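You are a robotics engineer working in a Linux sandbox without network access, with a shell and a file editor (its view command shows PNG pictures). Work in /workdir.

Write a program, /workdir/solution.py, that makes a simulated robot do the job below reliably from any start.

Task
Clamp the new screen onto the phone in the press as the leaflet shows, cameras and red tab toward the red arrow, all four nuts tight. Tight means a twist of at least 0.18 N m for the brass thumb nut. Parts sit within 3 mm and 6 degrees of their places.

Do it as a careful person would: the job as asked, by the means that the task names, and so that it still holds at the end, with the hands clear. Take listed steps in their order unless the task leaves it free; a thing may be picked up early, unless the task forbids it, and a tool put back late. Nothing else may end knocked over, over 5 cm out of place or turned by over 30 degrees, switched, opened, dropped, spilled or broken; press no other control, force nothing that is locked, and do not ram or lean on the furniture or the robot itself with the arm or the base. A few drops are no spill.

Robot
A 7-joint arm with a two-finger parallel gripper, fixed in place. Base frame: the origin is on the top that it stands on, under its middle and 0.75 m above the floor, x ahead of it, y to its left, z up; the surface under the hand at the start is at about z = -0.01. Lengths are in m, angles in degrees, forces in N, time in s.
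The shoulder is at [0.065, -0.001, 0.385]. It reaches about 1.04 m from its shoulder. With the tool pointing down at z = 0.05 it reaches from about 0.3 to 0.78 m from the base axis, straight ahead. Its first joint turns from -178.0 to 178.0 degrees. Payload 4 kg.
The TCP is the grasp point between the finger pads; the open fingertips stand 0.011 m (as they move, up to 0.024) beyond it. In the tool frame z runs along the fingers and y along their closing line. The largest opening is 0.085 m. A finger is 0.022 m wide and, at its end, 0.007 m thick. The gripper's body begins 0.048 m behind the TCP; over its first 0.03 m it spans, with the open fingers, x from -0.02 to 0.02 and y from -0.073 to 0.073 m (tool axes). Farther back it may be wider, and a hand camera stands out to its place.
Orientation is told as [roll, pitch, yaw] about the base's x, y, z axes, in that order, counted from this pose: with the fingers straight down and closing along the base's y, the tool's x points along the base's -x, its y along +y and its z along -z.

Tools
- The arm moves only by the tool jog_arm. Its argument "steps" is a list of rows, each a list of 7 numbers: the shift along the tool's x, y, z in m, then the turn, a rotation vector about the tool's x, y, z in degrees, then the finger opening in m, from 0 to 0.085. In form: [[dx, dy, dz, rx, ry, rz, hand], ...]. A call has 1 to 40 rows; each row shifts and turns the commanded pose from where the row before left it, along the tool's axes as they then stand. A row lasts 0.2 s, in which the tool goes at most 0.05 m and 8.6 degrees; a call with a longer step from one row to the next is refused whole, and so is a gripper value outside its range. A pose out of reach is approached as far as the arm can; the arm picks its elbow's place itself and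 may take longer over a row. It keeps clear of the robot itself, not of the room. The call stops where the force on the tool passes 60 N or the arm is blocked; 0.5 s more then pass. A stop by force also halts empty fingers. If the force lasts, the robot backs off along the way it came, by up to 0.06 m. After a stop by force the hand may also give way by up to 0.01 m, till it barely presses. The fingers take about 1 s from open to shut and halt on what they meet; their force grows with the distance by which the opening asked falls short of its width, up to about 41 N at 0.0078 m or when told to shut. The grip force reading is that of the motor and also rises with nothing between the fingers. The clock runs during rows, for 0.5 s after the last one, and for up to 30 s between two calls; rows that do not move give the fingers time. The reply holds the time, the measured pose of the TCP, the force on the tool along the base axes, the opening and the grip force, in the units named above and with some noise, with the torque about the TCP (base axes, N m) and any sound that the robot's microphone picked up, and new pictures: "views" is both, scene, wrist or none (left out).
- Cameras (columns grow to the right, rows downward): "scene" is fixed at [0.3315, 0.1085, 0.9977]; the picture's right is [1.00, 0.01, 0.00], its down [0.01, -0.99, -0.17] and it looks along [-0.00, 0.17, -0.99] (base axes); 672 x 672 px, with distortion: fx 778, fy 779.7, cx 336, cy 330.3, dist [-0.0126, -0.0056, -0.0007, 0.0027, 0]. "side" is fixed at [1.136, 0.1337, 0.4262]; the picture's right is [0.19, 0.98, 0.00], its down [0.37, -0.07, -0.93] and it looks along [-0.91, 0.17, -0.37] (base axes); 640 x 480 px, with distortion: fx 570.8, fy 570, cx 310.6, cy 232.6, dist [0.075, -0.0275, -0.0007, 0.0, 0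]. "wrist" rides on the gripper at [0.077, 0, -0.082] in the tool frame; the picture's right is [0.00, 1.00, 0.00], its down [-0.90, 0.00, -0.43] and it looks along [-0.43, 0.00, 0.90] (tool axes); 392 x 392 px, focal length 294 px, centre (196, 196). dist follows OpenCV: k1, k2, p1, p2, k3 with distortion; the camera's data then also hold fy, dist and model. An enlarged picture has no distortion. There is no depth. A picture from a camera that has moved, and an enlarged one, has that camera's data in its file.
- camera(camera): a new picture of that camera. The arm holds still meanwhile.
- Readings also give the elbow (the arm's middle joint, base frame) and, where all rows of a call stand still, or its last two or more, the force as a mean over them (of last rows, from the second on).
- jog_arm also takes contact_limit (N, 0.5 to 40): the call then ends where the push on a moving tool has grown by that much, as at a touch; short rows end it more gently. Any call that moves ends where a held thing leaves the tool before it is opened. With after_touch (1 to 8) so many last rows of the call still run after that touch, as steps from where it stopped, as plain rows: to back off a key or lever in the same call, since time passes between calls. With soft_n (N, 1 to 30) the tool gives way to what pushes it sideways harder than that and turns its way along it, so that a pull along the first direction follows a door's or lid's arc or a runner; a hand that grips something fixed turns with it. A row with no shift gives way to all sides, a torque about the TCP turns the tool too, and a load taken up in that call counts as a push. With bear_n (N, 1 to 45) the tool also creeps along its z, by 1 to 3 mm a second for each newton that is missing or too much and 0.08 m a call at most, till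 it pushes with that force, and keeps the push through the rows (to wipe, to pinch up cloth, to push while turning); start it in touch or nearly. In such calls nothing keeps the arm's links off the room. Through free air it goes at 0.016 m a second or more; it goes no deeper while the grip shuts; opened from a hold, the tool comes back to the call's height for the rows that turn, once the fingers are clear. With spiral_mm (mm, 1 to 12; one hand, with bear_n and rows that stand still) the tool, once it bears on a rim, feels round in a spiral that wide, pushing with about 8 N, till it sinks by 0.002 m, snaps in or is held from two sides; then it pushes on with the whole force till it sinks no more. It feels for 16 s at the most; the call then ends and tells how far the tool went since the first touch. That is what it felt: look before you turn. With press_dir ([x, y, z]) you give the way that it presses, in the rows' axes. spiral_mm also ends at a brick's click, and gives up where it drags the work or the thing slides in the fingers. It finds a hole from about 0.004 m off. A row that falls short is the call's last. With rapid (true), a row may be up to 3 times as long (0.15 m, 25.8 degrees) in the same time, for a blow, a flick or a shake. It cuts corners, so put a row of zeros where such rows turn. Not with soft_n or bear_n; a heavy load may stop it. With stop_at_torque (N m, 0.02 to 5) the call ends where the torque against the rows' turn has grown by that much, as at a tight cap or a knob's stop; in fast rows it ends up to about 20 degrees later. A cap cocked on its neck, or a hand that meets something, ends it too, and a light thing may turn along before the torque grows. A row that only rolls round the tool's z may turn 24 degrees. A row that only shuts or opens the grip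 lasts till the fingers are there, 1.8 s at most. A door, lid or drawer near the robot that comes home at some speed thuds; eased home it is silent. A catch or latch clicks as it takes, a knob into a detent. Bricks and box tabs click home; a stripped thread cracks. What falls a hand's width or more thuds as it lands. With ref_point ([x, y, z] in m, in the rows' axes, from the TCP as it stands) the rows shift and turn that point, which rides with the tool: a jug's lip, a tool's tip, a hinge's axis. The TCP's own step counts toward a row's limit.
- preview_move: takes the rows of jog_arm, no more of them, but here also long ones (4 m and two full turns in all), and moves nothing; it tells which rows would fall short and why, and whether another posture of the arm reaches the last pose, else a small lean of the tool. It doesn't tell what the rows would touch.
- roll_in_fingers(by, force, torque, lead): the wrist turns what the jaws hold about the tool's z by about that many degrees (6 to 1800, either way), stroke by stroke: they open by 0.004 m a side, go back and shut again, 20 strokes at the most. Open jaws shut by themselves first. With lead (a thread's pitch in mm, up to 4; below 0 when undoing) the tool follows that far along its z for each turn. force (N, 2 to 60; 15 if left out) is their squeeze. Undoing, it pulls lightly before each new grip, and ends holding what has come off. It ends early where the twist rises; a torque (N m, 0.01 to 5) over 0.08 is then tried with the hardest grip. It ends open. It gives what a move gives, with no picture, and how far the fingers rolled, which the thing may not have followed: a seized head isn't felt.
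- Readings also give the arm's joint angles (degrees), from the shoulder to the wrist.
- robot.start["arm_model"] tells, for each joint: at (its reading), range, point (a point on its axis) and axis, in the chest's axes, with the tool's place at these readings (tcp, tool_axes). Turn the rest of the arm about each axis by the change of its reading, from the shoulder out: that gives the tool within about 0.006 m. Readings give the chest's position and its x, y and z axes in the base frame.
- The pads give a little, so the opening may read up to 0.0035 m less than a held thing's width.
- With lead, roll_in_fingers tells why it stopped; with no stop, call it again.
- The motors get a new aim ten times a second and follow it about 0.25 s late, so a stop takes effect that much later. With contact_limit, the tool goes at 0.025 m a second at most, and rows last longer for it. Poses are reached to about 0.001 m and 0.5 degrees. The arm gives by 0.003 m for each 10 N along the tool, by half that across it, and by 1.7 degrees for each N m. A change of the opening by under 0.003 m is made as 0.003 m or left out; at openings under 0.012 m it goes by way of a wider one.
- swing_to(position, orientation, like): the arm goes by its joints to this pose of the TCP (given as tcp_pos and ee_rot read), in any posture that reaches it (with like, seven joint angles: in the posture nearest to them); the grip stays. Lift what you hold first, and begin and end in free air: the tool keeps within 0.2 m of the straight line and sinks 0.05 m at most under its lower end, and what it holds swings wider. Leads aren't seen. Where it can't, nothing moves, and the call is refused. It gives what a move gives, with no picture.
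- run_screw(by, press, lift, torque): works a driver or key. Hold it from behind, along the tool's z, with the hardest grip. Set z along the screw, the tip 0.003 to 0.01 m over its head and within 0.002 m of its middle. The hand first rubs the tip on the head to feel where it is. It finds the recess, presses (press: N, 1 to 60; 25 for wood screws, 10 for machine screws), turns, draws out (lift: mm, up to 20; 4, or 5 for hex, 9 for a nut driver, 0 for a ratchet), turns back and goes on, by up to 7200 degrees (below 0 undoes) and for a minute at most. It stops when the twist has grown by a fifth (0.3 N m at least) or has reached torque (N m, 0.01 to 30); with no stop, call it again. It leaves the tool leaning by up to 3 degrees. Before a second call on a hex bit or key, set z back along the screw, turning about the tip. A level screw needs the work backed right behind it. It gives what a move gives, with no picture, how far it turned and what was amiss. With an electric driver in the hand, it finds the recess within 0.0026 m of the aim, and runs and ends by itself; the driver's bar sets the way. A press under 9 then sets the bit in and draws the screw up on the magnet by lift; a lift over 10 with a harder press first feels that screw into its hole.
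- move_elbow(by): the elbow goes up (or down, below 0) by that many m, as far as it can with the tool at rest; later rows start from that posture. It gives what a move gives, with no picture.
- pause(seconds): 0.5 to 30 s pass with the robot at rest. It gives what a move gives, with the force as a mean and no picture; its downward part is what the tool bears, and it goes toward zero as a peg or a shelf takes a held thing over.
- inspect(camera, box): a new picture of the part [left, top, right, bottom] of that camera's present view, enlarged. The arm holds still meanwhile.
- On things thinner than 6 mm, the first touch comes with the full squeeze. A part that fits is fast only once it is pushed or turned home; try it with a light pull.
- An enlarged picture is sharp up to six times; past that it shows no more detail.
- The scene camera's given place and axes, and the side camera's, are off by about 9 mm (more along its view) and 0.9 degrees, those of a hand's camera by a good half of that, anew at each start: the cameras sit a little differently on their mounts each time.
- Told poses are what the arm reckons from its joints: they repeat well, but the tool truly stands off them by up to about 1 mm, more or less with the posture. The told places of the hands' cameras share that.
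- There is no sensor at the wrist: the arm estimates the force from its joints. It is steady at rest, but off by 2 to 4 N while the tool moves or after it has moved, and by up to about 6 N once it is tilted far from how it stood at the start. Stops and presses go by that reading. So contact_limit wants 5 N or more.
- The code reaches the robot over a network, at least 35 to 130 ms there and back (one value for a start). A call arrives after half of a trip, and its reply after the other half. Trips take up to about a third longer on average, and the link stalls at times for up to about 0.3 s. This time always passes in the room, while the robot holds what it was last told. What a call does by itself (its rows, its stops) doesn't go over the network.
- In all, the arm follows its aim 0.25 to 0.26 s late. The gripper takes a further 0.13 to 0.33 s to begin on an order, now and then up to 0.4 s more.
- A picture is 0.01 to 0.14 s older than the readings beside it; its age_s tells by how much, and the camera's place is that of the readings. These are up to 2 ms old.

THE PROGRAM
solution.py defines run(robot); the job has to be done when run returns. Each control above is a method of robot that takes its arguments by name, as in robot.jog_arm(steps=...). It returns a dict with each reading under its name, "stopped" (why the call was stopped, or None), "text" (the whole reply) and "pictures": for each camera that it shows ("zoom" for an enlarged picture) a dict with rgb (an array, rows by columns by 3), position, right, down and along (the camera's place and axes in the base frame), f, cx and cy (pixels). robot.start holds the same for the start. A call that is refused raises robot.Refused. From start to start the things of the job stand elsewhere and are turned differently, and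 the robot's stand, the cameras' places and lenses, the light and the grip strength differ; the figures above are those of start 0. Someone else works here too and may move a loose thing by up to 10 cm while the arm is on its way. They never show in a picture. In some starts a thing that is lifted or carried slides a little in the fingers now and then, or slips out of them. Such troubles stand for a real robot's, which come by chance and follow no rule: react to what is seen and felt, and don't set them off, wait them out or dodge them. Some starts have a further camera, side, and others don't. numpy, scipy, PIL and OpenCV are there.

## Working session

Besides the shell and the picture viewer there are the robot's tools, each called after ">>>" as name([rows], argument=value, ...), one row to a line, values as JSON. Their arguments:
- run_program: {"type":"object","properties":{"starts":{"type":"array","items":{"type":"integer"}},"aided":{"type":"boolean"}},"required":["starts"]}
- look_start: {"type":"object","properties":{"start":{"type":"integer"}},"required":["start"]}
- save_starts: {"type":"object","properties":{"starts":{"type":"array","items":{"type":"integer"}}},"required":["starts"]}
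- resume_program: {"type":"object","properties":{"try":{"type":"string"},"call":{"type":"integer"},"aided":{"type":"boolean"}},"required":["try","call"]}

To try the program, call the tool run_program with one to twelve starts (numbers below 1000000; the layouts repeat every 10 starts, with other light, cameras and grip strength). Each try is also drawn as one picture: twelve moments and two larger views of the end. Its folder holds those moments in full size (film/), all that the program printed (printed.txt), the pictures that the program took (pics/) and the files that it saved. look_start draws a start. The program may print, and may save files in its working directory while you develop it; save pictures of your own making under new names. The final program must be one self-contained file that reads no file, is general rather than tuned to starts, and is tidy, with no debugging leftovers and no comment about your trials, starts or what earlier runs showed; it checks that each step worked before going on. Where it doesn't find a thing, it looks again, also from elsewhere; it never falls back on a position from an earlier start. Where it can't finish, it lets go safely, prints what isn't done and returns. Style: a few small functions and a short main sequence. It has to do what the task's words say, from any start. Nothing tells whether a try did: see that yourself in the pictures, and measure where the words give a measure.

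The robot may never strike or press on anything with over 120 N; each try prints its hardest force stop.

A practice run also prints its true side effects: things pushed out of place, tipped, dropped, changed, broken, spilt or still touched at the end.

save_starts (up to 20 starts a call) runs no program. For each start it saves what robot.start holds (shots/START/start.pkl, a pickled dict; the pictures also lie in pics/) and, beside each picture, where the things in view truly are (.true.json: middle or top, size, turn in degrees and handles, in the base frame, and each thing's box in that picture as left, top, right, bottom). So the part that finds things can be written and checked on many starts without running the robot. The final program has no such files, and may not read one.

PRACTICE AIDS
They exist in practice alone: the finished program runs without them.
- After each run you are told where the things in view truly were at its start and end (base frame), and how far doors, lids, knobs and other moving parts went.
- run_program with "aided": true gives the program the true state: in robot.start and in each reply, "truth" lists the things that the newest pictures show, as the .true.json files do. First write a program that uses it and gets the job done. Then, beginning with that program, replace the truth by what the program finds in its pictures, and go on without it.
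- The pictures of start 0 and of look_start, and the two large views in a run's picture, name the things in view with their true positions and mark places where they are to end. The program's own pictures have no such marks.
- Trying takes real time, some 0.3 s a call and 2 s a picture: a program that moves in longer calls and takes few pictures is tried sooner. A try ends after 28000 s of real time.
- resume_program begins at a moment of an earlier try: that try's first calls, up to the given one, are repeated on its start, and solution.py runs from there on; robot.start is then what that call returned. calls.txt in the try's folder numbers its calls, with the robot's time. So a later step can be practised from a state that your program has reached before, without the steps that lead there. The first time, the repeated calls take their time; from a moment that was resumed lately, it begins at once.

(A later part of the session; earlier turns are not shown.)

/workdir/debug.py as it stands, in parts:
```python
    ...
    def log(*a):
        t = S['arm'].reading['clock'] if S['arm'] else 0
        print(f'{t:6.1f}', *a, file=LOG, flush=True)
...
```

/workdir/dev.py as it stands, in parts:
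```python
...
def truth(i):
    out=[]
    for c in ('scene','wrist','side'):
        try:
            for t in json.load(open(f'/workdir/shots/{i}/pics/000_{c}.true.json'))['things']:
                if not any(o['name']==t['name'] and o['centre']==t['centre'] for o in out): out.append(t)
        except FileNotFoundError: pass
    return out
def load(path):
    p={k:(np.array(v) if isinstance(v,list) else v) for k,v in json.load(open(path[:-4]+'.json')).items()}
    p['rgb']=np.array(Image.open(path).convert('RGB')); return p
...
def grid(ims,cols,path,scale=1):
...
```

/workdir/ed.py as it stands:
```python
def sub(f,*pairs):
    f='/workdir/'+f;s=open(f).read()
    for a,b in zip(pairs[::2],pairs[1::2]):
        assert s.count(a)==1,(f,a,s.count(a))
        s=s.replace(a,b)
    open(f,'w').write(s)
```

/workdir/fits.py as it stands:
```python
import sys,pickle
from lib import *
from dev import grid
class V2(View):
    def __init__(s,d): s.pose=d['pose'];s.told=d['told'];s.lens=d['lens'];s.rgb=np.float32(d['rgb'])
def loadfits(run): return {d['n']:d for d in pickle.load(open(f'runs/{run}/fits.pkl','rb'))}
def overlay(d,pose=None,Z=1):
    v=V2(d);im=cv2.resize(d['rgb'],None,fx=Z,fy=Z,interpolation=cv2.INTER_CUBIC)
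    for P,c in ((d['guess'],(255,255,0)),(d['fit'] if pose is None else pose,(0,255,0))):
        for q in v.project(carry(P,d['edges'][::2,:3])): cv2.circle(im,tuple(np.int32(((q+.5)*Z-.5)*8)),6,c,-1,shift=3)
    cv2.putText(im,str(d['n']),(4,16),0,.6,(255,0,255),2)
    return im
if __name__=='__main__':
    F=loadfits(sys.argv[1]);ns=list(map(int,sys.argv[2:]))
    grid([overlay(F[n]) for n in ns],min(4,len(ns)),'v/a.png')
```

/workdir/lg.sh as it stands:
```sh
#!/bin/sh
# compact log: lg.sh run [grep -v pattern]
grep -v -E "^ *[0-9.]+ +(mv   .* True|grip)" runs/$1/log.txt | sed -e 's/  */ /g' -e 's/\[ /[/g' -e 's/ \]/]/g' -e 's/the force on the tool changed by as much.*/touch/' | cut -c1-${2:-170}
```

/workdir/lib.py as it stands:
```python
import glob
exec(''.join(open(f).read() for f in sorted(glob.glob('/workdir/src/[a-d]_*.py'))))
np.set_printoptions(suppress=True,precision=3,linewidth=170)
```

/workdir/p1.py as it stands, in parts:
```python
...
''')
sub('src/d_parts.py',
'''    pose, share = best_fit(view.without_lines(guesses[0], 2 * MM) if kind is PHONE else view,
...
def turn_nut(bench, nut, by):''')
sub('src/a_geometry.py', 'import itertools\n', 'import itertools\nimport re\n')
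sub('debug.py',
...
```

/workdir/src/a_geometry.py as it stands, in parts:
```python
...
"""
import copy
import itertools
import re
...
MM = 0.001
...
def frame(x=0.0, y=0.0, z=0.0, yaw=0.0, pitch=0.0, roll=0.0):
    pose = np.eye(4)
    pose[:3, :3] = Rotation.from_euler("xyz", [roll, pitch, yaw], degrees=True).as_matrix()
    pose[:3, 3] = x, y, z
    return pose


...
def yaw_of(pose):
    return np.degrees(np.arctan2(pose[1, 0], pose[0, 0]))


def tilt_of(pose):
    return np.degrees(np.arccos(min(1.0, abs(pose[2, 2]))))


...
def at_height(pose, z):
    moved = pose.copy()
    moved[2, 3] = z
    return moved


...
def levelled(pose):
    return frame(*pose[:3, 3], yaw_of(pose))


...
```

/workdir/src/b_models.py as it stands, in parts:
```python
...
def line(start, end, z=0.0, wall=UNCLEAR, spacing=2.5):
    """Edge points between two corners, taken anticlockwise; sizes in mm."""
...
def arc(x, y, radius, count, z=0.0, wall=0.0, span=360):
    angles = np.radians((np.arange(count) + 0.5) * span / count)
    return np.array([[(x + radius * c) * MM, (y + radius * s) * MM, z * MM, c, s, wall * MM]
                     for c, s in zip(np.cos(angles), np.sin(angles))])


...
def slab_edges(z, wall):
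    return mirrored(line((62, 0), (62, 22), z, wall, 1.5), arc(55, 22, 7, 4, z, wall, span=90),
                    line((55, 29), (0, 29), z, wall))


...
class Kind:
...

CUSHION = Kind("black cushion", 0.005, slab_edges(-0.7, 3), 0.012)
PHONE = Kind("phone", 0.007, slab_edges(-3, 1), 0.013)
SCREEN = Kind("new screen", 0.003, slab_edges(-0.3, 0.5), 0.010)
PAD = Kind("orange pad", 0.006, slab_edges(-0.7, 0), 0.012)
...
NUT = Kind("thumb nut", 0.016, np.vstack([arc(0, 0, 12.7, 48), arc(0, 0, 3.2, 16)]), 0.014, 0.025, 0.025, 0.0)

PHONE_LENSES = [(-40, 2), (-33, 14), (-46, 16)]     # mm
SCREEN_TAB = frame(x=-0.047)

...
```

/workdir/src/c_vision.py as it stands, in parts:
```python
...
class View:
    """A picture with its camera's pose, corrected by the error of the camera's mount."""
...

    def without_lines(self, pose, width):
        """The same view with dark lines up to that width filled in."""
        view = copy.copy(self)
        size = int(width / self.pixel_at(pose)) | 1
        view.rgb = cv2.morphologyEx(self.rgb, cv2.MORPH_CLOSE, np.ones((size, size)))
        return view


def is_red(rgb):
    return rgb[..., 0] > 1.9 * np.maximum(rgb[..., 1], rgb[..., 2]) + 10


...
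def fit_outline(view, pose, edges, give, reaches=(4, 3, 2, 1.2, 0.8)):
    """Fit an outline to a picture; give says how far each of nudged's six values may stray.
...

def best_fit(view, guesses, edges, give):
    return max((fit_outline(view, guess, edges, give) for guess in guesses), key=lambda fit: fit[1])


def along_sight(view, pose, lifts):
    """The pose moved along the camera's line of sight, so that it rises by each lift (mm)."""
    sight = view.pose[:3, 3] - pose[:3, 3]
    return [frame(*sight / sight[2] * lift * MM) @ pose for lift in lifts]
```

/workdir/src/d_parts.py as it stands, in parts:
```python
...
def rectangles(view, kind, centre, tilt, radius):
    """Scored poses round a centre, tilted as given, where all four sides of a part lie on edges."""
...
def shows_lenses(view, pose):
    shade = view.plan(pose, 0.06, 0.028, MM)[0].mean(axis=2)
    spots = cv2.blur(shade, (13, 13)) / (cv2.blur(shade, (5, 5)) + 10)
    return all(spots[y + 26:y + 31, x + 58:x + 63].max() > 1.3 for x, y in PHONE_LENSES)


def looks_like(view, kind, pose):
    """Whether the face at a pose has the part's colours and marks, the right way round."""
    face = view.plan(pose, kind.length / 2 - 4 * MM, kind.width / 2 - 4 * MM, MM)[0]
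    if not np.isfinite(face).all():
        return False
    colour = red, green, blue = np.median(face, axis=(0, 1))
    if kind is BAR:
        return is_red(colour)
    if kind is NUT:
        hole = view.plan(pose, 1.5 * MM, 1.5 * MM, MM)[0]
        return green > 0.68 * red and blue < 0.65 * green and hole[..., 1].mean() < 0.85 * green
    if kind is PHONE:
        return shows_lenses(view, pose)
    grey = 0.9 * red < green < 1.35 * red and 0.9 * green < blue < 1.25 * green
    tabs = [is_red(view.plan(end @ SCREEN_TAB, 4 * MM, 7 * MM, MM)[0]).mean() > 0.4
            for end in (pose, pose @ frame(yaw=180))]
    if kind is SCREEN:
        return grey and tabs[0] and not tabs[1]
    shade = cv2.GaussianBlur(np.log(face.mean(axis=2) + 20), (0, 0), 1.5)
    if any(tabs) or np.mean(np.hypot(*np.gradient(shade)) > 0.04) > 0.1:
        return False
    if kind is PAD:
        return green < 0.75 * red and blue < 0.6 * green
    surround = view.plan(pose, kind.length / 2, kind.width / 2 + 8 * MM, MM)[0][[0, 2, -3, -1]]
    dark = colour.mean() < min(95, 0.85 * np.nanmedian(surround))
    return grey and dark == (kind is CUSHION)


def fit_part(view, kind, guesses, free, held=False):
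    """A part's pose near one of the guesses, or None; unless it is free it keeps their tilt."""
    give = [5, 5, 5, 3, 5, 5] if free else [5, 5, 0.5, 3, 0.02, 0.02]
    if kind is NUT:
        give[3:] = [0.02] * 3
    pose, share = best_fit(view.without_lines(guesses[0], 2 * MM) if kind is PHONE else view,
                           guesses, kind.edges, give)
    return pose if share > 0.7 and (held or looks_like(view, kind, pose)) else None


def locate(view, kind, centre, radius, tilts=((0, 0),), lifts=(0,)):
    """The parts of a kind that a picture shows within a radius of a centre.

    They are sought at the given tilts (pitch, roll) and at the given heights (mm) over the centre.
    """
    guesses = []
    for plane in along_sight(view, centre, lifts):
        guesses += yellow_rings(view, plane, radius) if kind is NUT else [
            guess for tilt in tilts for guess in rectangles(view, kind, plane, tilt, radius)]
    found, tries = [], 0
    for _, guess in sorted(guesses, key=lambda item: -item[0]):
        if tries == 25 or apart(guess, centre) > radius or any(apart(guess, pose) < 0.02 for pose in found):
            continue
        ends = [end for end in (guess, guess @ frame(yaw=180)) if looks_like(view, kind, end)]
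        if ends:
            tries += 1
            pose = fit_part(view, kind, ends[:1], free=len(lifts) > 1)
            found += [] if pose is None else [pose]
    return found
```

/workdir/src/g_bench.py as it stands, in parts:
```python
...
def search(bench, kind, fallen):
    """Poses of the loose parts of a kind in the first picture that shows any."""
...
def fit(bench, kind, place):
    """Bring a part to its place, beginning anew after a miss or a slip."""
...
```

View /workdir/start0/pics/000_scene.png

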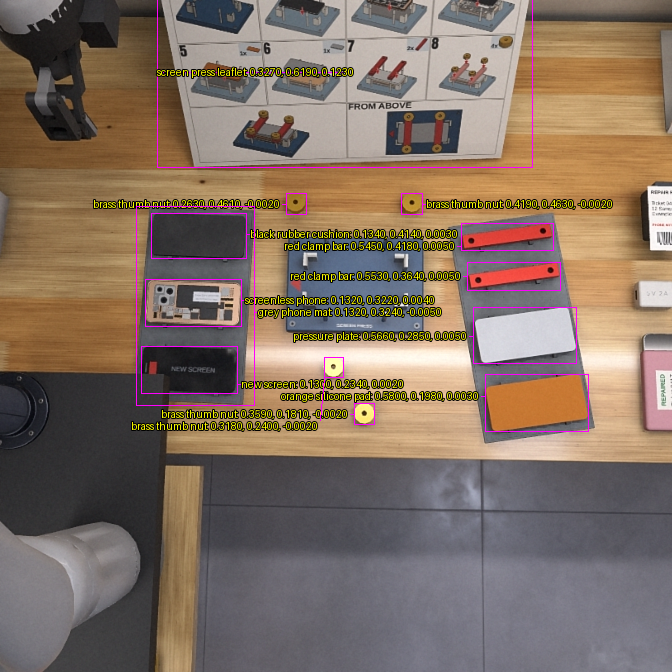

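```bash
cd /workdir && cat t24.py t25.py t26.py; head -c 1500 runs/017_start10/calls.txt; ls runs/017_start10; ls runs/017_start10/pics | head -20; cat runs/017_start10/pics/$(ls runs/017_start10/pics | grep zoom.json | head -1)
```

```text
from t23 import *
def plan(v,pose,hx=70,hy=36,step=0.1*MM):
    im=np.uint8(np.nan_to_num(v.plan(pose,hx*MM,hy*MM,step)[0]).clip(0,255))
    im=np.uint8(255*(im/255)**0.7)
    for x in range(-hx,hx+1):
        u=int(round((x+hx)*MM/step));cv2.line(im,(u,0),(u,8 if x%5 else 16 if x%10 else 28),(0,255,0) if abs(x)!=62 and x else (255,0,0),1)
    for y in range(-hy,hy+1):
        u=int(round((y+hy)*MM/step));cv2.line(im,(0,u),(8 if y%5 else 16 if y%10 else 28,u),(0,255,0) if abs(y)!=29 and y else (255,0,0),1)
    return im
if __name__=='__main__':
    c=[c for c in C if c['kind']=='phone' and c['run'].endswith('13')][0]
    F=loadfits(c['run']);n=c['d']['n']
    ims=[plan(raw(c),c['tool']@c['hold']),plan(raw(dict(run=c['run'],d=F[n-1])),F[n-1]['fit'])]
    grid(ims,1,'v/a.png')
from t24 import *
D=[]
for s in range(10,20):
    run=f'017_start{s}';F=loadfits(run);log=open(f'runs/{run}/log.txt').read()
    x,y,z,yaw=map(float,re.search(r'PRESS \((.*?),(.*?),(.*?) y(.*?) ',log).groups());press=frame(x*MM,y*MM,z*MM,yaw)
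    lastfit=None;first=True
    for line in log.split('\n'):
        m=re.search(r'fit (\d+) ',line)
        if m: lastfit=int(m[1])
        if 'PICKED phone' in line and first:
            first=False;v=raw(dict(run=run,d=F[lastfit]));p=levelled(F[lastfit]['fit']);p[2,3]=press[2,3]+0.001
            D.append(dict(s=s,what='pick',v=v,pose=p))
        if 'INPLACE phone' in line and 'NOT' not in line:
            v=raw(dict(run=run,d=F[lastfit]));p=fit_outline(v,press,PRESS_EDGES,[5,5,.01,3,.01,.01],(2,1.2,0.8))[0]
            D.append(dict(s=s,what='seat',v=v,pose=p@frame(z=0.0123)))
for c in C:
    if c['kind']=='phone': D.append(dict(s=int(c['run'][-2:]),what='held',v=raw(c),pose=c['tool']@c['hold']))
pickle.dump([{**d,'v':dict(pose=d['v'].pose,told=d['v'].told,lens=d['v'].lens,rgb=d['v'].rgb)} for d in D],open('v/phone.pkl','wb'))
grid([np.uint8(np.nan_to_num(d['v'].plan(d['pose'],.066,.032,.4*MM)[0])) for d in D if d['what']!='held'],4,'v/a.png')
print([(d['s'],d['what']) for d in D])
from fits import *
np.set_printoptions(precision=2)
D=pickle.load(open('v/phone.pkl','rb'))
for d in D:
    d['v']=V2(d['v'])
    if d['what']!='seat': d['pose']=d['pose']@frame(x=0.0016)
def model(p):
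    lx0,lx1,ly0,ly1,lz, by0,by1,bz, cx,cz, *L=p
    E=[line((lx0,ly1-.8),(lx0,ly0+.8),lz,0,1.5),line((lx0+1,ly0),(30,ly0),lz,0,2.5),line((30,ly1),(lx0+1,ly1),lz,0,2.5),
       line((30,by1),(-19,by1),bz,0,2.5),line((12,by0),(31,by0),bz,0,2.5),line((cx,-21),(cx,-9),cz,0,1)]
    E+=[arc(*L[3*k:3*k+3],14,L[9]) for k in range(3)]
    return np.vstack(E)
p=np.array([-1,35.3,1.5,14.7,-1, -21.8,23,-1.5, 52.6,-2, -39,2,4.5,-32,14,4.5,-45.5,16.3,3.4,-1])
line0=line
def line(a,b,z,w,sp):
    n={1.5:8,1:12}.get(sp,12);a=np.array(a,float);b=np.array(b,float);d=(b-a)/np.hypot(*(b-a))
    return np.array([[*(a+(b-a)*(k+.5)/n)*MM,z*MM,d[1],-d[0],0] for k in range(n)])
G={'seat':[.35,.35,.3,.3,.1,.1],'pick':[3,1,.3,1,.1,.1],'held':[3,1,2,1,.15,.15]}
ch=np.zeros((len(D),6))
for reach in (2,1.2,.8,.6):
    obs=[]
    for d,c in zip(D,ch):
        E=model(p);pts,nor,found,con=find_edges(d['v'],nudged(d['pose'],c),E,reach*MM)
        assert len(pts)==len(E);obs.append((nor,found,d['v'].pixel_at(d['pose'])/MM))
    def res(x,raw=False):
        E=model(x[:len(p)]);out=[];pr=[]
        for d,c,(nor,found,px) in zip(D,x[len(p):].reshape(-1,6),obs):
            m=np.sum((d['v'].project(carry(nudged(d['pose'],c),E[:,:3]))-found)*nor,1)*px
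            out.append(m if raw else m/0.4/(1+(m/0.4)**2)**.3);pr.append(c/G[d['what']])
        return np.array(out) if raw else np.concatenate(out+pr+[[x[1]-35]])
    x=least_squares(res,np.r_[p,ch.ravel()],max_nfev=8).x;p=x[:len(p)];ch=x[len(p):].reshape(-1,6)
    R=res(x,True);print(reach,p,np.median(abs(R)))
print(np.array([np.median(abs(b)) for b in np.split(R,np.cumsum([8,12,12,12,12,12,14,14]),1)]))
for d,c in zip(D,ch): print(d['s'],d['what'],c)
1 0.8 s jog_arm
2 6.3 s jog_arm
3 7.3 s jog_arm
4 9.1 s jog_arm
5 9.2 s camera
6 12.7 s jog_arm
7 12.8 s inspect
8 16.0 s jog_arm
9 16.1 s inspect
10 20.0 s jog_arm
11 20.1 s inspect
12 23.9 s jog_arm
13 24.0 s inspect
14 25.9 s move_elbow
15 27.3 s jog_arm
16 28.9 s jog_arm
17 31.8 s jog_arm
18 31.9 s preview_move
19 33.5 s jog_arm
20 35.9 s jog_arm
21 36.0 s camera
22 37.0 s preview_move
23 39.4 s jog_arm
24 40.8 s jog_arm
25 40.9 s inspect
26 42.1 s jog_arm
27 43.7 s jog_arm
28 44.5 s jog_arm
29 46.4 s jog_arm
30 47.6 s jog_arm
31 48.9 s jog_arm
32 51.2 s jog_arm
33 51.3 s inspect
34 52.7 s jog_arm
35 54.1 s jog_arm
36 54.9 s jog_arm
37 58.0 s jog_arm
38 59.2 s jog_arm
39 60.9 s jog_arm
40 61.9 s jog_arm
41 62.0 s inspect
42 62.3 s preview_move
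43 64.8 s jog_arm
44 64.9 s camera
45 65.9 s preview_move
46 67.9 s jog_arm
47 69.3 s jog_arm
48 69.4 s inspect
49 70.6 s jog_arm
50 72.4 s jog_arm
51 73.2 s jog_arm
52 75.1 s jog_arm
53 76.3 s jog_arm
54 77.4 s jog_arm
55 79.6 s jog_arm
56 79.7 s inspect
57 81.0 s jog_arm
58 83.5 s jog_arm
59 84.7 s jog_arm
60 86.3 s jog_arm
61 87.3 s jog_arm
62 87.4 s inspect
63 87.8 s preview_move
64 90.2 s jog_arm
65 90.4 s camera
66 91.3 s preview_move
67 91.4 s preview_move
68 91.5 s preview_move
69 91.6 s preview_move
70 91.8 s preview_move
71 91.9 s preview_move
72 93.9 s jog_arm
73 95.3 s jog_arm
74 95.5 s inspect
75 96.7 s jog_arm
76 98.3 s jog_arm
77 99.1 s jog_arm
78 101.0 s jog_arm
79 101.1 s preview_move
80 101.2 s preview_move
81 101.calls.txt
film
film.png
fits.pkl
log.txt
pics
printed.txt
solution.py
000_scene.json
000_scene.png
000_side.json
000_side.png
000_wrist.json
000_wrist.png
006_wrist.json
006_wrist.png
009_zoom.json
009_zoom.png
011_zoom.json
011_zoom.png
014_zoom.json
014_zoom.png
016_zoom.json
016_zoom.png
026_wrist.json
026_wrist.png
031_zoom.json
031_zoom.png
{"position": [0.3621, 0.2689, 0.2736], "right": [-0.9838, -0.1793, -0.0031], "down": [-0.1632, 0.8888, 0.4284], "along": [-0.0741, 0.422, -0.9036], "f": 418.4, "cx": 173.9, "cy": 279.4, "age_s": 0.041}
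```

```bash
cd /workdir && ./lg.sh 017_start12 150 | head -120
```

```text
 8.1 fit 1 (345.1,347.8,-2.2 y-0.34 t0.68) d [-0.8 -1.7 6.2] [0.6 0.4 -0.3] share 0.87
 11.6 fit 2 (342.1,349.5,-2.6 y-0.35 t0.45) d [-1.9 -4.4 5.8] [0.3 -0.3 -0.3] share 0.99
 14.9 fit 3 (345.5,347.2,-1.6 y-0.29 t0.57) d [-0.5 -5.7 6.8] [0.4 0.4 -0.3] share 0.98
 18.8 fit 4 (347.0,350.9,-2.9 y-0.33 t0.57) d [-1.1 0.1 5.5] [-0.2 0.5 -0.3] share 0.96
 22.5 fit 5 (344.9,347.5,-2.5 y-0.31 t0.67) d [-0.6 -1.2 5.9] [0.6 0.3 -0.3] share 0.99
 22.5 MOUNT [-4.9 2.1 0.3] [0.3 0.5 -0.] (344.6,350.1,-2.2 y-0.07 t0.00) ['[-0.1 0.2 0.] [0.2 0. -0.]', '[-0. 0.2 -0.1] [-0.1 0. -0.]', '[0.1 -0.3 0.3
 29.7 mv L (344.6,350.1,-17.8 y-0.07 t0.00) False [-0.3 -0.6 -43.] [0. -0.1 0.] [56 54 7 105 -18 21 -34] [2.3 -3.2 1.2] 0.0584 stopped in row 10: touc
 29.7 PRESS (344.6,350.1,5.7 y-0.07 t0.00) [-4.9 5.5 -6.9] [0.3 0.5 -0.]
 33.6 fit 6 (158.3,389.9,4.5 y0.80 t0.00) d [-0.3 -0.4 -0.2] [0. -0. 0.9] share 0.96
 33.6 FOUND black cushion (158.3,389.9,4.5 y0.80 t0.00)
 37.8 fit 7 (157.7,388.6,5.3 y0.66 t0.00) d [-0.7 -1.3 0.8] [0. 0. -0.1] share 0.98
 40.5 mv L (157.7,388.6,9.3 y0.66 t0.00) True [0.3 0.2 -0.3] [0.1 0.1 0.1] [77 54 2 115 -10 10 -65] [-0.5 -0.9 -0.2] 0.0712 
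 43.1 PICKED black cushion (157.7,388.6,5.3 y0.66 t0.00) hold [-0.2 0.1 8.] [-0.3 -0.1 0.]
 47.3 fit 8 (345.5,349.4,51.5 y-0.15 t0.09) d [0.3 -0.6 -0.2] [0. 0. -0.1] share 0.85
 51.6 mv L (345.0,350.1,17.5 y-0.07 t0.20) False [-0.3 -0.3 -8.2] [-0.2 -0.2 0.] [51 54 1 104 -3 21 -47] [-0.1 -3.6 -0.4] 0.058 stopped in row 13: tou
 51.6 INSERTED black cushion hold [-0.3 -0. 8.2] [0. 0.2 0.] at [-0.3 0.3 6.7] [-0.2 0.2 -0.]
 55.3 fit 9 (344.8,349.8,11.3 y-0.12 t0.00) d [0.2 -0.3 0.6] [0. 0. -0.] share 0.96
 55.3 INPLACE black cushion
 57.9 fit 10 (157.9,296.9,5.9 y0.43 t0.00) d [-0.7 -1.4 -0.8] [-0. 0. 0.5] share 0.76
 57.9 FOUND phone (157.9,296.9,5.9 y0.43 t0.00)
 62.1 fit 11 (158.0,296.1,7.5 y0.78 t0.01) d [0.1 -0.8 1.6] [-0. 0. 0.3] share 0.89
 65.1 mv L (158.0,296.1,10.6 y0.78 t0.00) True [-0.1 0.3 0.5] [-0.2 0. -0.] [71 53 0 131 -2 -4 -67] [-0.2 -2.7 -0.4] 0.0716 
 67.7 PICKED phone (158.0,296.1,7.5 y0.78 t0.00) hold [-0.2 0.6 6.6] [-0.1 0.1 0.]
 71.9 fit 12 (344.6,349.9,52.8 y-0.45 t0.14) d [-0.4 -0. -1.3] [0. 0. -0.4] share 0.90
 74.6 mv L (345.8,350.1,24.0 y-0.07 t0.14) False [-1.4 -0.5 -20.6] [0.1 0.2 -0.1] [49 51 -1 105 3 22 -53] [-0.2 -2.8 2.8] 0.058 stopped in row 5: touc
 77.0 mv L (345.8,350.1,24.0 y-0.07 t0.14) False [0.9 -0.4 -21.6] [0. 0.4 -0.1] [49 51 -1 105 3 22 -53] [0.5 -1.7 0.2] 0.058 stopped in row 5: touch
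 79.4 mv L (346.8,350.1,24.0 y-0.07 t0.14) False [0.5 -0.3 -21.5] [0. 0.2 0.] [49 51 -1 105 3 22 -53] [0.4 -2. 0.1] 0.058 stopped in row 5: touch
 83.0 mv L (344.8,350.1,24.0 y-0.07 t0.14) False [-0.8 -0.1 -5.] [-0.1 0. -0.1] [50 54 -1 105 2 20 -53] [-0.7 -1.4 0.8] 0.058 stopped in row 11: touch
 83.0 INSERTED phone hold [-1.2 -0. 7.8] [0. 0.1 0.] at [-1.7 0.1 3.5] [-0.1 -0. 0.1]
 86.6 fit 13 (343.7,349.7,16.1 y-0.05 t0.01) d [-0.9 -0.4 -1.6] [-0. 0. 0.] share 0.92
 86.6 INPLACE phone
 89.3 fit 14 (160.0,209.2,1.5 y0.66 t0.01) d [-0.5 -1.1 -1.2] [-0. -0. 0.7] share 0.99
 89.3 FOUND new screen (160.0,209.2,1.5 y0.66 t0.01)
 89.3 no reach (157.5,206.1,7.0 y0.66 t0.01) -65
 89.3 no reach (159.2,206.1,7.8 y0.66 t4.99) -64
 93.8 fit 15 (159.3,209.0,2.4 y0.67 t0.01) d [-0.7 -0.2 1.] [0. -0. 0.] share 0.99
 96.5 mv L (162.6,209.1,10.1 y0.67 t10.00) True [-0.2 0.7 -0.7] [-0.3 0.1 0.2] [45 57 -10 139 -8 -10 -42] [-1.7 -1.5 1.1] 0.0708 
 99.1 PICKED new screen (159.3,209.0,2.4 y0.67 t0.00) hold [-1.6 0.2 12.2] [0.2 9.8 -0.2]
 103.9 fit 16 (345.4,349.5,49.0 y-0.12 t0.01) d [0.1 -0.4 -0.4] [0. 0. -0.] share 0.86
 106.8 mv L (348.9,350.1,31.2 y-0.07 t10.19) False [-3.5 -0.5 -12.7] [0. 0.2 0.] [43 54 -3 97 -7 34 -39] [-1.2 -1.6 -0.9] 0.058 stopped in row 6: touc
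 109.3 mv L (348.9,350.1,31.2 y-0.07 t10.19) False [-3. 0. -13.5] [0. 0.2 0.1] [43 54 -3 97 -7 34 -39] [-2.9 -0.5 0.6] 0.058 stopped in row 6: touch
 111.6 mv L (349.9,350.1,31.2 y-0.07 t10.19) False [-1.7 -0.8 -14.7] [0. 0.4 0.1] [43 54 -3 97 -7 35 -39] [-0.6 -3.6 0.9] 0.058 stopped in row 5: touc
 114.7 mv L (347.9,350.1,31.2 y-0.07 t10.19) False [-0.8 0.2 -3.7] [0.2 -0.3 0.] [42 56 -4 97 -7 34 -39] [-0.6 -1.5 0.1] 0.058 stopped in row 8: touch
 114.7 INSERTED new screen hold [-2.1 -0. 12.6] [-0. 10.2 0.] at [-1.2 -0.2 2.3] [0.2 0.3 -0.1]
 118.5 fit 17 (344.1,349.8,19.4 y-0.13 t0.00) d [-0.5 -0.4 -1.3] [-0. 0. -0.1] share 0.92
 118.5 INPLACE new screen
 130.5 fit 18 (581.4,208.4,5.8 y8.63 t0.00) d [-0.7 -0.7 0.1] [0. 0. -0.3] share 1.00
 130.5 FOUND orange pad (581.4,208.4,5.8 y8.63 t0.00)
 134.9 fit 19 (580.6,207.7,6.3 y8.59 t0.00) d [-0.9 -0.6 0.5] [0. 0. -0.] share 0.99
 137.7 mv L (580.6,207.7,10.3 y8.59 t0.00) True [-0.1 0.5 0.1] [0.1 0.1 -0.1] [23 63 2 81 -4 35 -9] [-0.7 -1. -0.6] 0.0716 
 140.2 PICKED orange pad (580.6,207.7,6.3 y8.59 t0.00) hold [0.1 -0.2 7.8] [0.1 0.3 -0.3]
 145.3 fit 20 (345.6,349.8,46.8 y0.17 t0.32) d [1.6 -0.6 -5.7] [-0. -0. 0.2] share 0.70
 148.3 mv L (343.6,350.1,38.9 y-0.07 t0.15) True [-0.4 -0.6 -1.5] [0.1 -0.2 -0.1] [54 52 5 105 -13 22 -38] [-1. -2.9 6.] 0.0556 
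 148.3 INSERTED orange pad hold [1.1 -0. 13.7] [-0. 0.2 0.] at [-0.5 0.6 0.] [0.1 0.2 0.1]
 152.5 fit 21 (344.7,350.2,27.2 y-0.07 t0.00) d [0.1 0.1 0.5] [0. 0. -0.] share 0.99
 152.5 INPLACE orange pad
 155.2 fit 22 (568.2,295.6,9.6 y8.61 t0.00) d [-0.2 -0.5 -0.1] [0. 0. -0.3] share 1.00
 155.2 FOUND pressure plate (568.2,295.6,9.6 y8.61 t0.00)
 160.4 fit 39 (567.4,294.3,9.7 y8.57 t0.00) d [-1. -1.1 0.1] [0. 0. -0.] share 1.00
 163.2 mv L (567.4,294.3,14.3 y8.57 t0.00) True [0.2 0. 0.2] [0.1 0. 0.2] [33 65 5 74 -8 40 -15] [0.7 -1.8 -0.4] 0.0708 
 165.8 PICKED pressure plate (567.4,294.3,9.7 y8.57 t0.00) hold [0.1 -0.2 8.5] [-0.2 -0.1 -0.1]
 170.4 fit 40 (344.9,349.6,56.1 y0.10 t0.15) d [0.8 -0. 0.1] [0. 0. -0.] share 0.93
 173.3 mv L (344.6,350.1,43.7 y-0.07 t0.08) False [-0.3 -0.3 -4.8] [-0.2 0.3 -0.1] [56 51 8 106 -16 23 -36] [-0.6 -2.2 -0.3] 0.058 stopped in row 5: t
 175.8 mv L (344.6,350.1,43.7 y-0.07 t0.08) False [0. -0.4 -4.4] [0.1 -0. -0.1] [56 51 8 106 -16 23 -35] [-1.3 -1.9 -1.4] 0.058 stopped in row 5: touc
 175.8 INSERTED pressure plate hold [0.1 -0. 8.4] [-0. 0.1 0.] at [0. 0.4 2.9] [0.1 0. 0.1]
 179.2 fit 41 (344.2,349.5,36.7 y-0.07 t0.01) d [-0.4 -0.6 0.] [0. 0. 0.] share 0.96
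 179.2 INPLACE pressure plate
 182.1 fit 42 (547.6,428.1,9.4 y8.61 t0.00) d [-1. 0.5 -0.3] [0. -0. -0.3] share 0.92
 182.1 fit 43 (555.8,374.9,9.3 y8.62 t0.00) d [0.9 0.7 -0.4] [-0. -0. -0.3] share 0.96
 182.1 FOUND clamp bar (555.8,374.9,9.3 y8.62 t0.00) (547.6,428.1,9.4 y8.61 t0.00)
 186.4 fit 44 (555.5,373.5,9.8 y8.60 t0.00) d [-0.5 -1.3 0.5] [0. 0. -0.] share 0.89
 189.2 mv L (555.5,373.5,18.4 y8.60 t0.00) True [-0.3 0.2 0.1] [-0. 0.1 0.1] [41 68 10 65 -12 47 -20] [0.5 -2.9 0.1] 0.0312 
 191.3 PICKED clamp bar (555.5,373.5,9.8 y8.60 t0.00) hold [0. -0. 10.1] [0. -0.1 -0.1]
 195.6 fit 45 (383.2,349.3,85.8 y89.66 t0.20) d [0.2 -0.4 -1.2] [-0. -0. -0.] share 0.84
 200.1 mv L (382.6,350.2,55.9 y89.93 t0.04) False [-0.3 0.2 -4.8] [-0. -0.2 -0.3] [41 51 -8 100 13 29 31] [-1. -2.4 1.6] 0.018 stopped in row 12: touc
 200.1 INSERTED clamp bar hold [-0.1 -0. 10.7] [-0. -0. -0.] at [-0.3 -0.2 3.3] [-0. 0.2 0.3]
 203.3 fit 46 (383.6,349.4,45.0 y90.08 t0.00) d [-0.7 -1. -1.7] [-0. 0. 0.2] share 0.92
 203.3 INPLACE clamp bar
 207.1 fit 47 (548.2,427.8,10.1 y8.63 t0.00) d [-0.4 0.2 0.3] [0. -0. -0.3] share 0.93
 207.1 FOUND clamp bar (548.2,427.8,10.1 y8.63 t0.00)
 212.4 fit 60 (547.1,427.1,9.0 y8.80 t0.00) d [-1.2 -0.6 -1.] [0. -0. 0.2] share 0.92
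 215.1 mv L (547.1,427.1,17.7 y8.80 t0.00) True [0.1 0.4 0.3] [0. -0.1 0.1] [44 71 7 56 -8 52 -27] [-1.2 -3.2 0.9] 0.0316 
 217.4 PICKED clamp bar (547.1,427.1,9.0 y8.80 t0.00) hold [-0.2 -0.2 9.7] [-0.1 -0. -0.1]
 221.9 fit 61 (306.8,350.9,87.7 y89.48 t0.10) d [0.2 -0.6 -0.1] [-0. 0. -0.1] share 0.84
 225.7 mv L (306.6,350.3,55.0 y89.93 t0.02) False [-0.1 -0. -9.2] [0.1 0. -0.3] [48 48 -8 110 16 22 20] [0.5 -1.8 -0.9] 0.018 stopped in row 10: touch
 225.7 INSERTED clamp bar hold [-0.1 -0. 9.8] [0. 0. 0.] at [-0.1 0. 7.7] [0.1 -0. 0.3]
 228.9 fit 62 (306.8,349.9,45.7 y90.05 t0.00) d [-0.3 -0.2 -1.1] [-0. -0. 0.1] share 0.88
 228.9 INPLACE clamp bar
 237.0 fit 63 (356.1,205.6,5.7 y-0.07 t0.00) d [-0.3 0.5 -0.1] [0. 0. 0.] share 1.00
 237.0 fit 64 (304.3,225.5,5.8 y-0.07 t0.00) d [-3.1 0.3 0.1] [0. 0. 0.] share 1.00
 237.0 FOUND thumb nut (304.3,225.5,5.8 y-0.07 t0.00) (356.1,205.6,5.7 y-0.07 t0.00)
 240.5 fit 65 (303.3,224.5,5.9 y-0.07 t0.00) d [-1. -1. 0.2] [0. 0. 0.] share 1.00
 243.2 mv L (303.3,224.5,14.8 y-0.07 t0.00) True [0.6 -0.6 -0.1] [0.1 0.3 0.] [42 52 0 128 -13 -1 -29] [0.3 -0.4 -0.2] 0.0384 
 245.3 PICKED thumb nut (303.3,224.5,5.9 y-0.07 t0.00) hold [-0.7 0.2 9.8] [-0.1 -0.3 -0.]
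 248.8 fit 66 (384.1,397.3,93.0 y-0.10 t0.10) d [0.8 -0.4 0.1] [-0. 0. 0.] share 0.83
 251.5 mv L (383.3,398.1,77.0 y-0.07 t0.15) True [-0.6 -0. -0.8] [0. 0.2 0.] [56 52 9 93 -13 35 -40] [-0.3 -4. 1.1] 0.024 
 251.5 INSERTED thumb nut hold [-0.6 -0. 10.3] [0. 0.2 0.] at [-0.5 0. -0.7] [-0. -0.2 -0.]
 254.8 fit 67 (382.4,397.8,68.4 y-0.07 t0.00) d [-0.3 -0.3 0.2] [0. 0. 0.] share 0.98
 254.8 INPLACE thumb nut
 258.2 mv L (382.7,398.1,80.3 y-0.08 t0.00) True [-0.2 -0.2 0.2] [0. -0.1 0.] [56 51 9 93 -12 36 -40] [-1.5 -1.5 0.2] 0.0368 
 321.9 roll (382.3,397.8,78.1 y-150.90 t0.41) 870.0 6 0.036 None
 322.7 mv L (382.7,398.1,77.9 y-150.90 t0.00) True [0.2 -0.1 -0.2] [0.1 0.1 -0.] [74 58 40 93 -48 47 -163] [0.1 -0.9 -1.7] 0.036 
 382.7 roll (382.4,398.0,76.2 y-151.00 t0.57) 720.0 5 0.036 None
 383.5 mv L (382.7,398.1,75.9 y-151.00 t0.00) True [0.1 -0. -0.4] [-0.1 0.1 0.] [74 58 41 94 -49 47 -162] [-0.7 -1. -1.6] 0.036 
 413.0 roll (382.5,397.8,75.8 y-0.80 t0.22) 210.0 3 0.036 None
 414.1 TURNED [38. 48. 57.5] [0. 1799.9999999999993 (1800.0, False)
 416.5 fit 68 (356.0,205.8,5.7 y-0.07 t0.00) d [-0.5 -0.3 -0.] [0. 0. 0.] share 1.00
 416.5 FOUND thumb nut (356.0,205.8,5.7 y-0.07 t0.00)
 420.0 fit 69 (355.3,204.5,5.9 y-0.07 t0.00) d [-0.6 -1.2 0.3] [-0. 0. -0.] share 0.95
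 422.7 mv L (355.3,204.5,14.8 y-0.07 t0.00) True [-0. -0.5 -0.9] [0. 0.3 -0.3] [35 52 0 123 -6 3 -27] [-1.3 -1.4 -0.9] 0.0392 
 424.8 PICKED thumb nut (355.3,204.5,5.9 y-0.07 t0.00) hold [0.1 0.3 10.8] [-0. -0.3 0.3]
 429.5 fit 70 (307.1,399.0,92.9 y89.80 t0.42) d [0.7 -0.6 -0.4] [0. -0. 0.] share 0.88
 432.2 mv L (306.7,397.5,77.2 y89.93 t0.00) True [-0.3 -0.2 -1.2] [0. -0.2 0.1] [48 50 -14 101 22 31 12] [-1.3 -1.9 2.8] 0.024 
 432.2 INSERTED thumb nut hold [0.7 -0. 10.5] [0. 0. 0.] at [-0.3 0.2 -0.3] [0. 0.2 -0.1]
 435.5 fit 71 (306.5,399.6,71.1 y-0.07 t0.00) d [-0.2 1.4 2.9] [0. 0. 0.] share 0.98
 435.5 INPLACE thumb nut
 441.1 mv L (306.7,398.2,80.3 y-0.02 t0.00) True [0.2 0.3 0.2] [0.2 -0. -0.1] [61 48 5 102 -8 29 -50] [-0.3 -1.2 -0.1] 0.0372 
 504.8 roll (306.5,397.5,77.9 y-150.50 t0.73) 870.0 6 0.036 None
 505.5 mv L (306.7,398.2,77.9 y-150.50 t0.00) True [0.5 0.5 0.1] [0.2 -0.3 0.] [84 55 41 103 -53 42 -163] [-0.7 -2. -1.9] 0.036 
 565.3 roll (306.4,398.0,75.7 y-150.80 t0.36) 720.0 5 0.036 None
```

```bash
cd /workdir && python3 -c "
from dev import *
for t in truth(0): print({k:v for k,v in t.items() if k!='box'})
" | cut -c1-260; for k in 'black cushion' phone 'new screen' 'orange pad' 'pressure plate' 'clamp bar' 'thumb nut'; do echo -n "$k search: "; grep -h -B1 "FOUND $k" runs/017*/log.txt | grep -o 'share.*' | cut -d' ' -f2 | sort | head -12 | tr '\n' ' '; echo; echo -n "   seated: "; grep -h -B1 " INPLACE $k" runs/017*/log.txt | grep -o 'share.*' | cut -d' ' -f2 | sort | head -12 | tr '\n' ' '; echo; done
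```

```text
{'name': 'black rubber cushion', 'centre': [0.134, 0.414, 0.003], 'size': [0.124, 0.058, 0.005], 'yaw': -1.0, 'tilt': 0, 'foot_top_z': [0.0, 0.005]}
{'name': 'screenless phone', 'centre': [0.132, 0.322, 0.004], 'size': [0.124, 0.058, 0.007], 'yaw': -1.0, 'tilt': 0, 'foot_top_z': [0.0, 0.007]}
{'name': 'new screen', 'centre': [0.13, 0.234, 0.002], 'size': [0.124, 0.058, 0.003], 'yaw': -1.0, 'tilt': 0, 'foot_top_z': [0.0, 0.003]}
{'name': 'orange silicone pad', 'centre': [0.58, 0.198, 0.003], 'size': [0.124, 0.058, 0.006], 'yaw': 9.0, 'tilt': 0, 'foot_top_z': [0.0, 0.006]}
{'name': 'pressure plate', 'centre': [0.566, 0.285, 0.005], 'size': [0.124, 0.058, 0.01], 'yaw': 9.0, 'tilt': 0, 'foot_top_z': [0.0, 0.01]}
{'name': 'red clamp bar', 'centre': [0.553, 0.364, 0.005], 'size': [0.118, 0.018, 0.01], 'yaw': 9.0, 'tilt': 0, 'foot_top_z': [0.0, 0.01]}
{'name': 'red clamp bar', 'centre': [0.545, 0.418, 0.005], 'size': [0.118, 0.018, 0.01], 'yaw': 9.0, 'tilt': 0, 'foot_top_z': [0.0, 0.01]}
{'name': 'brass thumb nut', 'centre': [0.263, 0.461, -0.002], 'size': [0.026, 0.026, 0.016], 'yaw': 42.0, 'tilt': 0, 'foot_top_z': [-0.01, 0.006]}
{'name': 'brass thumb nut', 'centre': [0.419, 0.463, -0.002], 'size': [0.026, 0.026, 0.016], 'yaw': -123.0, 'tilt': 0, 'foot_top_z': [-0.01, 0.006]}
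{'name': 'brass thumb nut', 'centre': [0.359, 0.181, -0.002], 'size': [0.026, 0.026, 0.016], 'yaw': -174.0, 'tilt': 0, 'foot_top_z': [-0.01, 0.006]}
{'name': 'brass thumb nut', 'centre': [0.318, 0.24, -0.002], 'size': [0.026, 0.026, 0.016], 'yaw': -26.0, 'tilt': 0, 'foot_top_z': [-0.01, 0.006]}
{'name': 'grey phone mat', 'centre': [0.132, 0.324, -0.005], 'size': [0.144, 0.264, 0.01], 'yaw': -1.0, 'tilt': 0, 'foot_top_z': [-0.01, 0.0]}
{'name': 'screen press leaflet', 'centre': [0.327, 0.619, 0.123], 'size': [0.42, 0.193, 0.265], 'yaw': 2.0, 'tilt': 0, 'foot_top_z': [-0.01, 0.255]}
black cushion search: 0.85 0.86 0.87 0.88 0.90 0.92 0.93 0.95 0.96 0.96 0.99 1.00 
   seated: 0.91 0.91 0.92 0.94 0.94 0.95 0.96 0.96 0.96 0.96 
phone search: 0.70 0.71 0.71 0.71 0.71 0.72 0.72 0.73 0.73 0.73 0.74 0.74 
   seated: 0.90 0.92 0.92 0.93 0.95 0.96 
new screen search: 0.92 0.97 0.97 0.98 0.99 1.00 1.00 1.00 
   seated: 0.92 0.92 0.93 0.97 0.98 
orange pad search: 1.00 1.00 1.00 1.00 1.00 
   seated: 0.97 0.98 0.98 0.98 0.99 
pressure plate search: 1.00 1.00 1.00 1.00 1.00 1.00 
   seated: 0.96 0.96 0.96 0.97 0.98 
clamp bar search: 0.72 0.72 0.78 0.80 0.80 0.91 0.91 0.93 0.95 0.95 0.96 0.98 
   seated: 0.87 0.88 0.88 0.89 0.91 0.91 0.92 0.92 
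thumb nut search: 0.70 0.86 0.86 0.86 0.86 0.88 0.88 0.92 0.95 0.95 0.97 1.00 
   seated: 0.97 0.98 0.98 0.98 0.98 0.98 0.98 1.00 1.00 1.00 1.00 1.00 
```

```bash
cd /workdir && git init -q 2>/dev/null; rm -rf src_017 && cp -r src src_017 && python3 - <<'EOF'
from ed import sub
sub('src/a_geometry.py',
'import copy\nimport itertools','import contextlib\nimport itertools')

sub('src/b_models.py',
'''CUSHION = Kind("black cushion", 0.005, slab_edges(-0.7, 3), 0.012)
PHONE = Kind("phone", 0.007, slab_edges(-3, 1), 0.013)
''','''# The phone's shiny rim gives no sure edge, so it is known by its label, battery, chip and camera lenses.
PHONE_LENSES = [(-38.4, 1.7, 4.4), (-31.4, 13.9, 4.4), (-44.9, 16.0, 3.3)]      # x, y, radius in mm
PHONE_INSIDES = np.vstack([
    line((0, 14), (0, 2), 0, 0, 1.5), line((1, 1.5), (30, 1.5), 0, 0), line((30, 14.6), (1, 14.6), 0, 0),
    line((30, 23.3), (-19, 23.3), -1.1, 0), line((12, -22), (31, -22), -1.1, 0),
    line((52.9, -21), (52.9, -9), -2.5, 0, 1), *(arc(*lens, 14, -0.4) for lens in PHONE_LENSES)])

CUSHION = Kind("black cushion", 0.005, slab_edges(-0.7, 3), 0.012)
PHONE = Kind("phone", 0.007, PHONE_INSIDES, 0.013)
''',
'''PHONE_LENSES = [(-40, 2), (-33, 14), (-46, 16)]     # mm
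''','')

s=open('src/c_vision.py').read()
a=s.index('\n    def without_lines'); b=s.index('\n\ndef is_red')
s=s[:a]+s[b:]
open('src/c_vision.py','w').write(s)
sub('src/c_vision.py',
'''def best_fit(view, guesses, edges, give):
    return max((fit_outline(view, guess, edges, give) for guess in guesses), key=lambda fit: fit[1])
''','''def best_fit(view, guesses, edges, give):
    """The best of the fits from several guesses, the likeliest first: a later one has to be clearly better."""
    best, best_share = guesses[0], 0.0
    for guess in guesses:
        pose, share = fit_outline(view, guess, edges, give)
        if share > best_share + 0.02:
            best, best_share = pose, share
        if best_share > 0.95:
            break
    return best, best_share
''')

s=open('src/d_parts.py').read()
a=s.index('def fit_part'); b=s.index('def locate')
s=s[:a]+'''def fit_part(view, kind, guesses, askew):
    """A lying part's pose near one of the guesses, or None; unless it may lie askew it keeps their tilt."""
    lean = 5 if askew and kind is not NUT else 0.02
    give = [5, 5, 5 if askew else 0.5, 0.02 if kind is NUT else 3, lean, lean]
    pose, share = best_fit(view, guesses, kind.edges, give)
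    if share < (0.7 if askew else 0.82) or not looks_like(view, kind, pose):
        return None
    return levelled(pose) if tilt_of(pose) < 2.5 else pose


'''+s[b:]
open('src/d_parts.py','w').write(s)
sub('src/d_parts.py',
'''    return all(spots[y + 26:y + 31, x + 58:x + 63].max() > 1.3 for x, y in PHONE_LENSES)''',
'''    spots = cv2.dilate(spots, np.ones((7, 7), np.uint8))
    return all(spots[round(y) + 28, round(x) + 60] > 1.3 for x, y, _ in PHONE_LENSES)''',
'''    grey = 0.9 * red < green < 1.35 * red and 0.9 * green < blue < 1.25 * green''',
'''    grey = 0.65 < (blue + 5) / (red + 5) < 1.6''',
'free=len(lifts) > 1','askew=len(lifts) > 1')
EOF
cat > t27.py <<'EOF'
# phone recognition in all wrist search pictures of run 017
from fits import *
import re,glob,time
from dev import load,truth
for s in range(10,20):
    run=f'017_start{s}';log=open(f'runs/{run}/log.txt').read()
    x,y,z,yaw=map(float,re.search(r'PRESS \((.*?),(.*?),(.*?) y(.*?) ',log).groups());press=frame(x*MM,y*MM,z*MM,yaw)
    m=re.search(r'PRESS .*\) \[(.*)\] \[(.*)\]',log);M=np.eye(4);M[:3,3]=np.fromstring(m[1],sep=' ')*MM;M[:3,:3]=Rotation.from_rotvec(np.fromstring(m[2],sep=' '),degrees=True).as_matrix()
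    T={t['name']:t for t in truth(s)}
    fs=sorted(glob.glob(f'runs/{run}/pics/*_wrist.png'))[2:3]
    for f in fs:
        v=View(load(f),M);out=[]
        for k,n in ((CUSHION,'black rubber cushion'),(PHONE,'screenless phone'),(SCREEN,'new screen')):
            c=at_height(press@frame(-.21,-.02),press[2,3]-.016+.01+k.thickness)
            t0=time.time();r=locate(v,k,c,.2)
            out.append((k.name[:5],[(np.round((p[:2,3]-T[n]['centre'][:2])*1e3,1).tolist(),round(fit_outline(v,p,k.edges,[5,5,.5,3,.02,.02],(1.2,.8))[1],2)) for p in r]))
        print(s,*out,flush=True)
EOF
python3 t27.py
```

```text
10 ('black', [([1.4, -0.4], np.float64(0.92))]) ('phone', [([0.4, -0.1], np.float64(1.0))]) ('new s', [([0.5, -0.1], np.float64(1.0))])
11 ('black', [([0.7, 0.7], np.float64(0.87))]) ('phone', []) ('new s', [([0.1, 1.0], np.float64(1.0))])
12 ('black', [([0.1, -0.3], np.float64(0.96))]) ('phone', [([-0.3, -0.5], np.float64(0.9))]) ('new s', [([-1.1, -0.3], np.float64(0.99))])
13 ('black', [([0.7, -0.2], np.float64(0.9))]) ('phone', [([0.0, 0.1], np.float64(1.0))]) ('new s', [([0.3, -0.3], np.float64(0.95))])
14 ('black', [([0.3, 1.7], np.float64(0.99))]) ('phone', [([0.1, 1.8], np.float64(1.0))]) ('new s', [([-0.4, 1.8], np.float64(1.0))])
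15 ('black', [([1.4, -0.2], np.float64(0.99))]) ('phone', [([0.6, 0.5], np.float64(0.95))]) ('new s', [([1.0, 0.4], np.float64(0.99))])
16 ('black', [([1.6, -0.2], np.float64(0.88))]) ('phone', [([0.4, 0.1], np.float64(0.94))]) ('new s', [([0.6, 0.2], np.float64(1.0))])
17 ('black', [([1.8, 0.2], np.float64(0.95))]) ('phone', [([0.5, 0.3], np.float64(0.95))]) ('new s', [])
18 ('black', [([2.4, -0.8], np.float64(0.85))]) ('phone', [([1.8, 0.1], np.float64(0.86))]) ('new s', [([1.6, -0.3], np.float64(0.96))])
19 ('black', [([0.5, 0.5], np.float64(0.95))]) ('phone', [([0.6, 0.9], np.float64(1.0))]) ('new s', [([0.3, 1.1], np.float64(0.99))])
```

```bash
cd /workdir && cat > t28.py <<'EOF'
from fits import *
import re,glob,time
from dev import load,truth
ims=[]
for s,k,n in ((11,PHONE,'screenless phone'),(17,SCREEN,'new screen'),(18,PHONE,'screenless phone'),(18,CUSHION,'black rubber cushion')):
    run=f'017_start{s}';log=open(f'runs/{run}/log.txt').read()
    x,y,z,yaw=map(float,re.search(r'PRESS \((.*?),(.*?),(.*?) y(.*?) ',log).groups());press=frame(x*MM,y*MM,z*MM,yaw)
    m=re.search(r'PRESS .*\) \[(.*)\] \[(.*)\]',log);M=np.eye(4);M[:3,3]=np.fromstring(m[1],sep=' ')*MM;M[:3,:3]=Rotation.from_rotvec(np.fromstring(m[2],sep=' '),degrees=True).as_matrix()
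    T={t['name']:t for t in truth(s)}
    f=sorted(glob.glob(f'runs/{run}/pics/*_wrist.png'))[2]
    v=View(load(f),M);ims.append(np.uint8(v.rgb))
    c=at_height(press@frame(-.21,-.02),press[2,3]-.016+.01+k.thickness)
    G=sorted(rectangles(v,k,c,(0,0),.2),key=lambda g:-g[0])
    G=[g for g in G if np.hypot(*(g[1][:2,3]-T[n]['centre'][:2]))<.01]
    print(s,T[n]['centre'],T[n]['yaw'])
    for sc,g in G[:4]:
        for e in (g,g@frame(yaw=180)):
            p,sh=fit_outline(v,e,k.edges,[5,5,.5,3,.02,.02])
            print('  ',round(sc,2),e[:2,3],round(yaw_of(e)),looks_like(v,k,e),p[:3,3],round(sh,2),looks_like(v,k,p))
grid(ims,2,'v/a.png',1.3)
EOF
python3 t28.py
```

```text
11 [0.259, -0.161, 0.014] -39.0
   0.94 [ 0.259 -0.159] -39 True [ 0.259 -0.16   0.017] 0.76 True
   0.94 [ 0.259 -0.159] 141 False [ 0.261 -0.159  0.017] 0.35 False
   0.88 [ 0.26  -0.161] -42 True [ 0.259 -0.16   0.017] 0.78 True
   0.88 [ 0.26  -0.161] 138 True [ 0.261 -0.159  0.017] 0.32 False
   0.85 [ 0.26  -0.159] -36 True [ 0.259 -0.16   0.017] 0.76 True
   0.85 [ 0.26  -0.159] 144 False [ 0.261 -0.159  0.017] 0.35 False
   0.83 [ 0.267 -0.167] -36 False [ 0.266 -0.166  0.017] 0.52 False
   0.83 [ 0.267 -0.167] 144 False [ 0.268 -0.165  0.017] 0.51 False
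17 [0.094, 0.264, 0.002] -19.0
18 [0.209, -0.169, 0.014] -48.0
   0.85 [ 0.21  -0.168] 132 True [ 0.21  -0.171  0.017] 0.36 True
   0.85 [ 0.21  -0.168] -48 True [ 0.211 -0.169  0.018] 0.87 True
   0.76 [ 0.213 -0.168] 129 True [ 0.213 -0.168  0.018] 0.31 True
   0.76 [ 0.213 -0.168] -51 False [ 0.211 -0.169  0.018] 0.86 True
   0.76 [ 0.211 -0.168] -45 True [ 0.211 -0.169  0.018] 0.87 True
   0.76 [ 0.211 -0.168] 135 False [ 0.212 -0.169  0.017] 0.37 True
   0.7 [ 0.208 -0.169] -42 False [ 0.211 -0.169  0.018] 0.87 True
   0.7 [ 0.208 -0.169] 138 False [ 0.209 -0.171  0.017] 0.34 True
18 [0.277, -0.107, 0.013] -48.0
   0.95 [ 0.28  -0.108] 132 True [ 0.279 -0.108  0.016] 0.85 True
   0.95 [ 0.28  -0.108] -48 True [ 0.279 -0.108  0.016] 0.85 True
   0.8 [ 0.279 -0.109] -45 True [ 0.279 -0.108  0.016] 0.85 True
   0.8 [ 0.279 -0.109] 135 True [ 0.279 -0.108  0.016] 0.85 True
   0.77 [ 0.28  -0.108] 129 True [ 0.279 -0.108  0.016] 0.85 True
   0.77 [ 0.28  -0.108] -51 True [ 0.279 -0.108  0.016] 0.85 True
   0.66 [ 0.279 -0.109] -42 True [ 0.279 -0.108  0.016] 0.85 True
   0.66 [ 0.279 -0.109] 138 True [ 0.279 -0.108  0.016] 0.85 True
```

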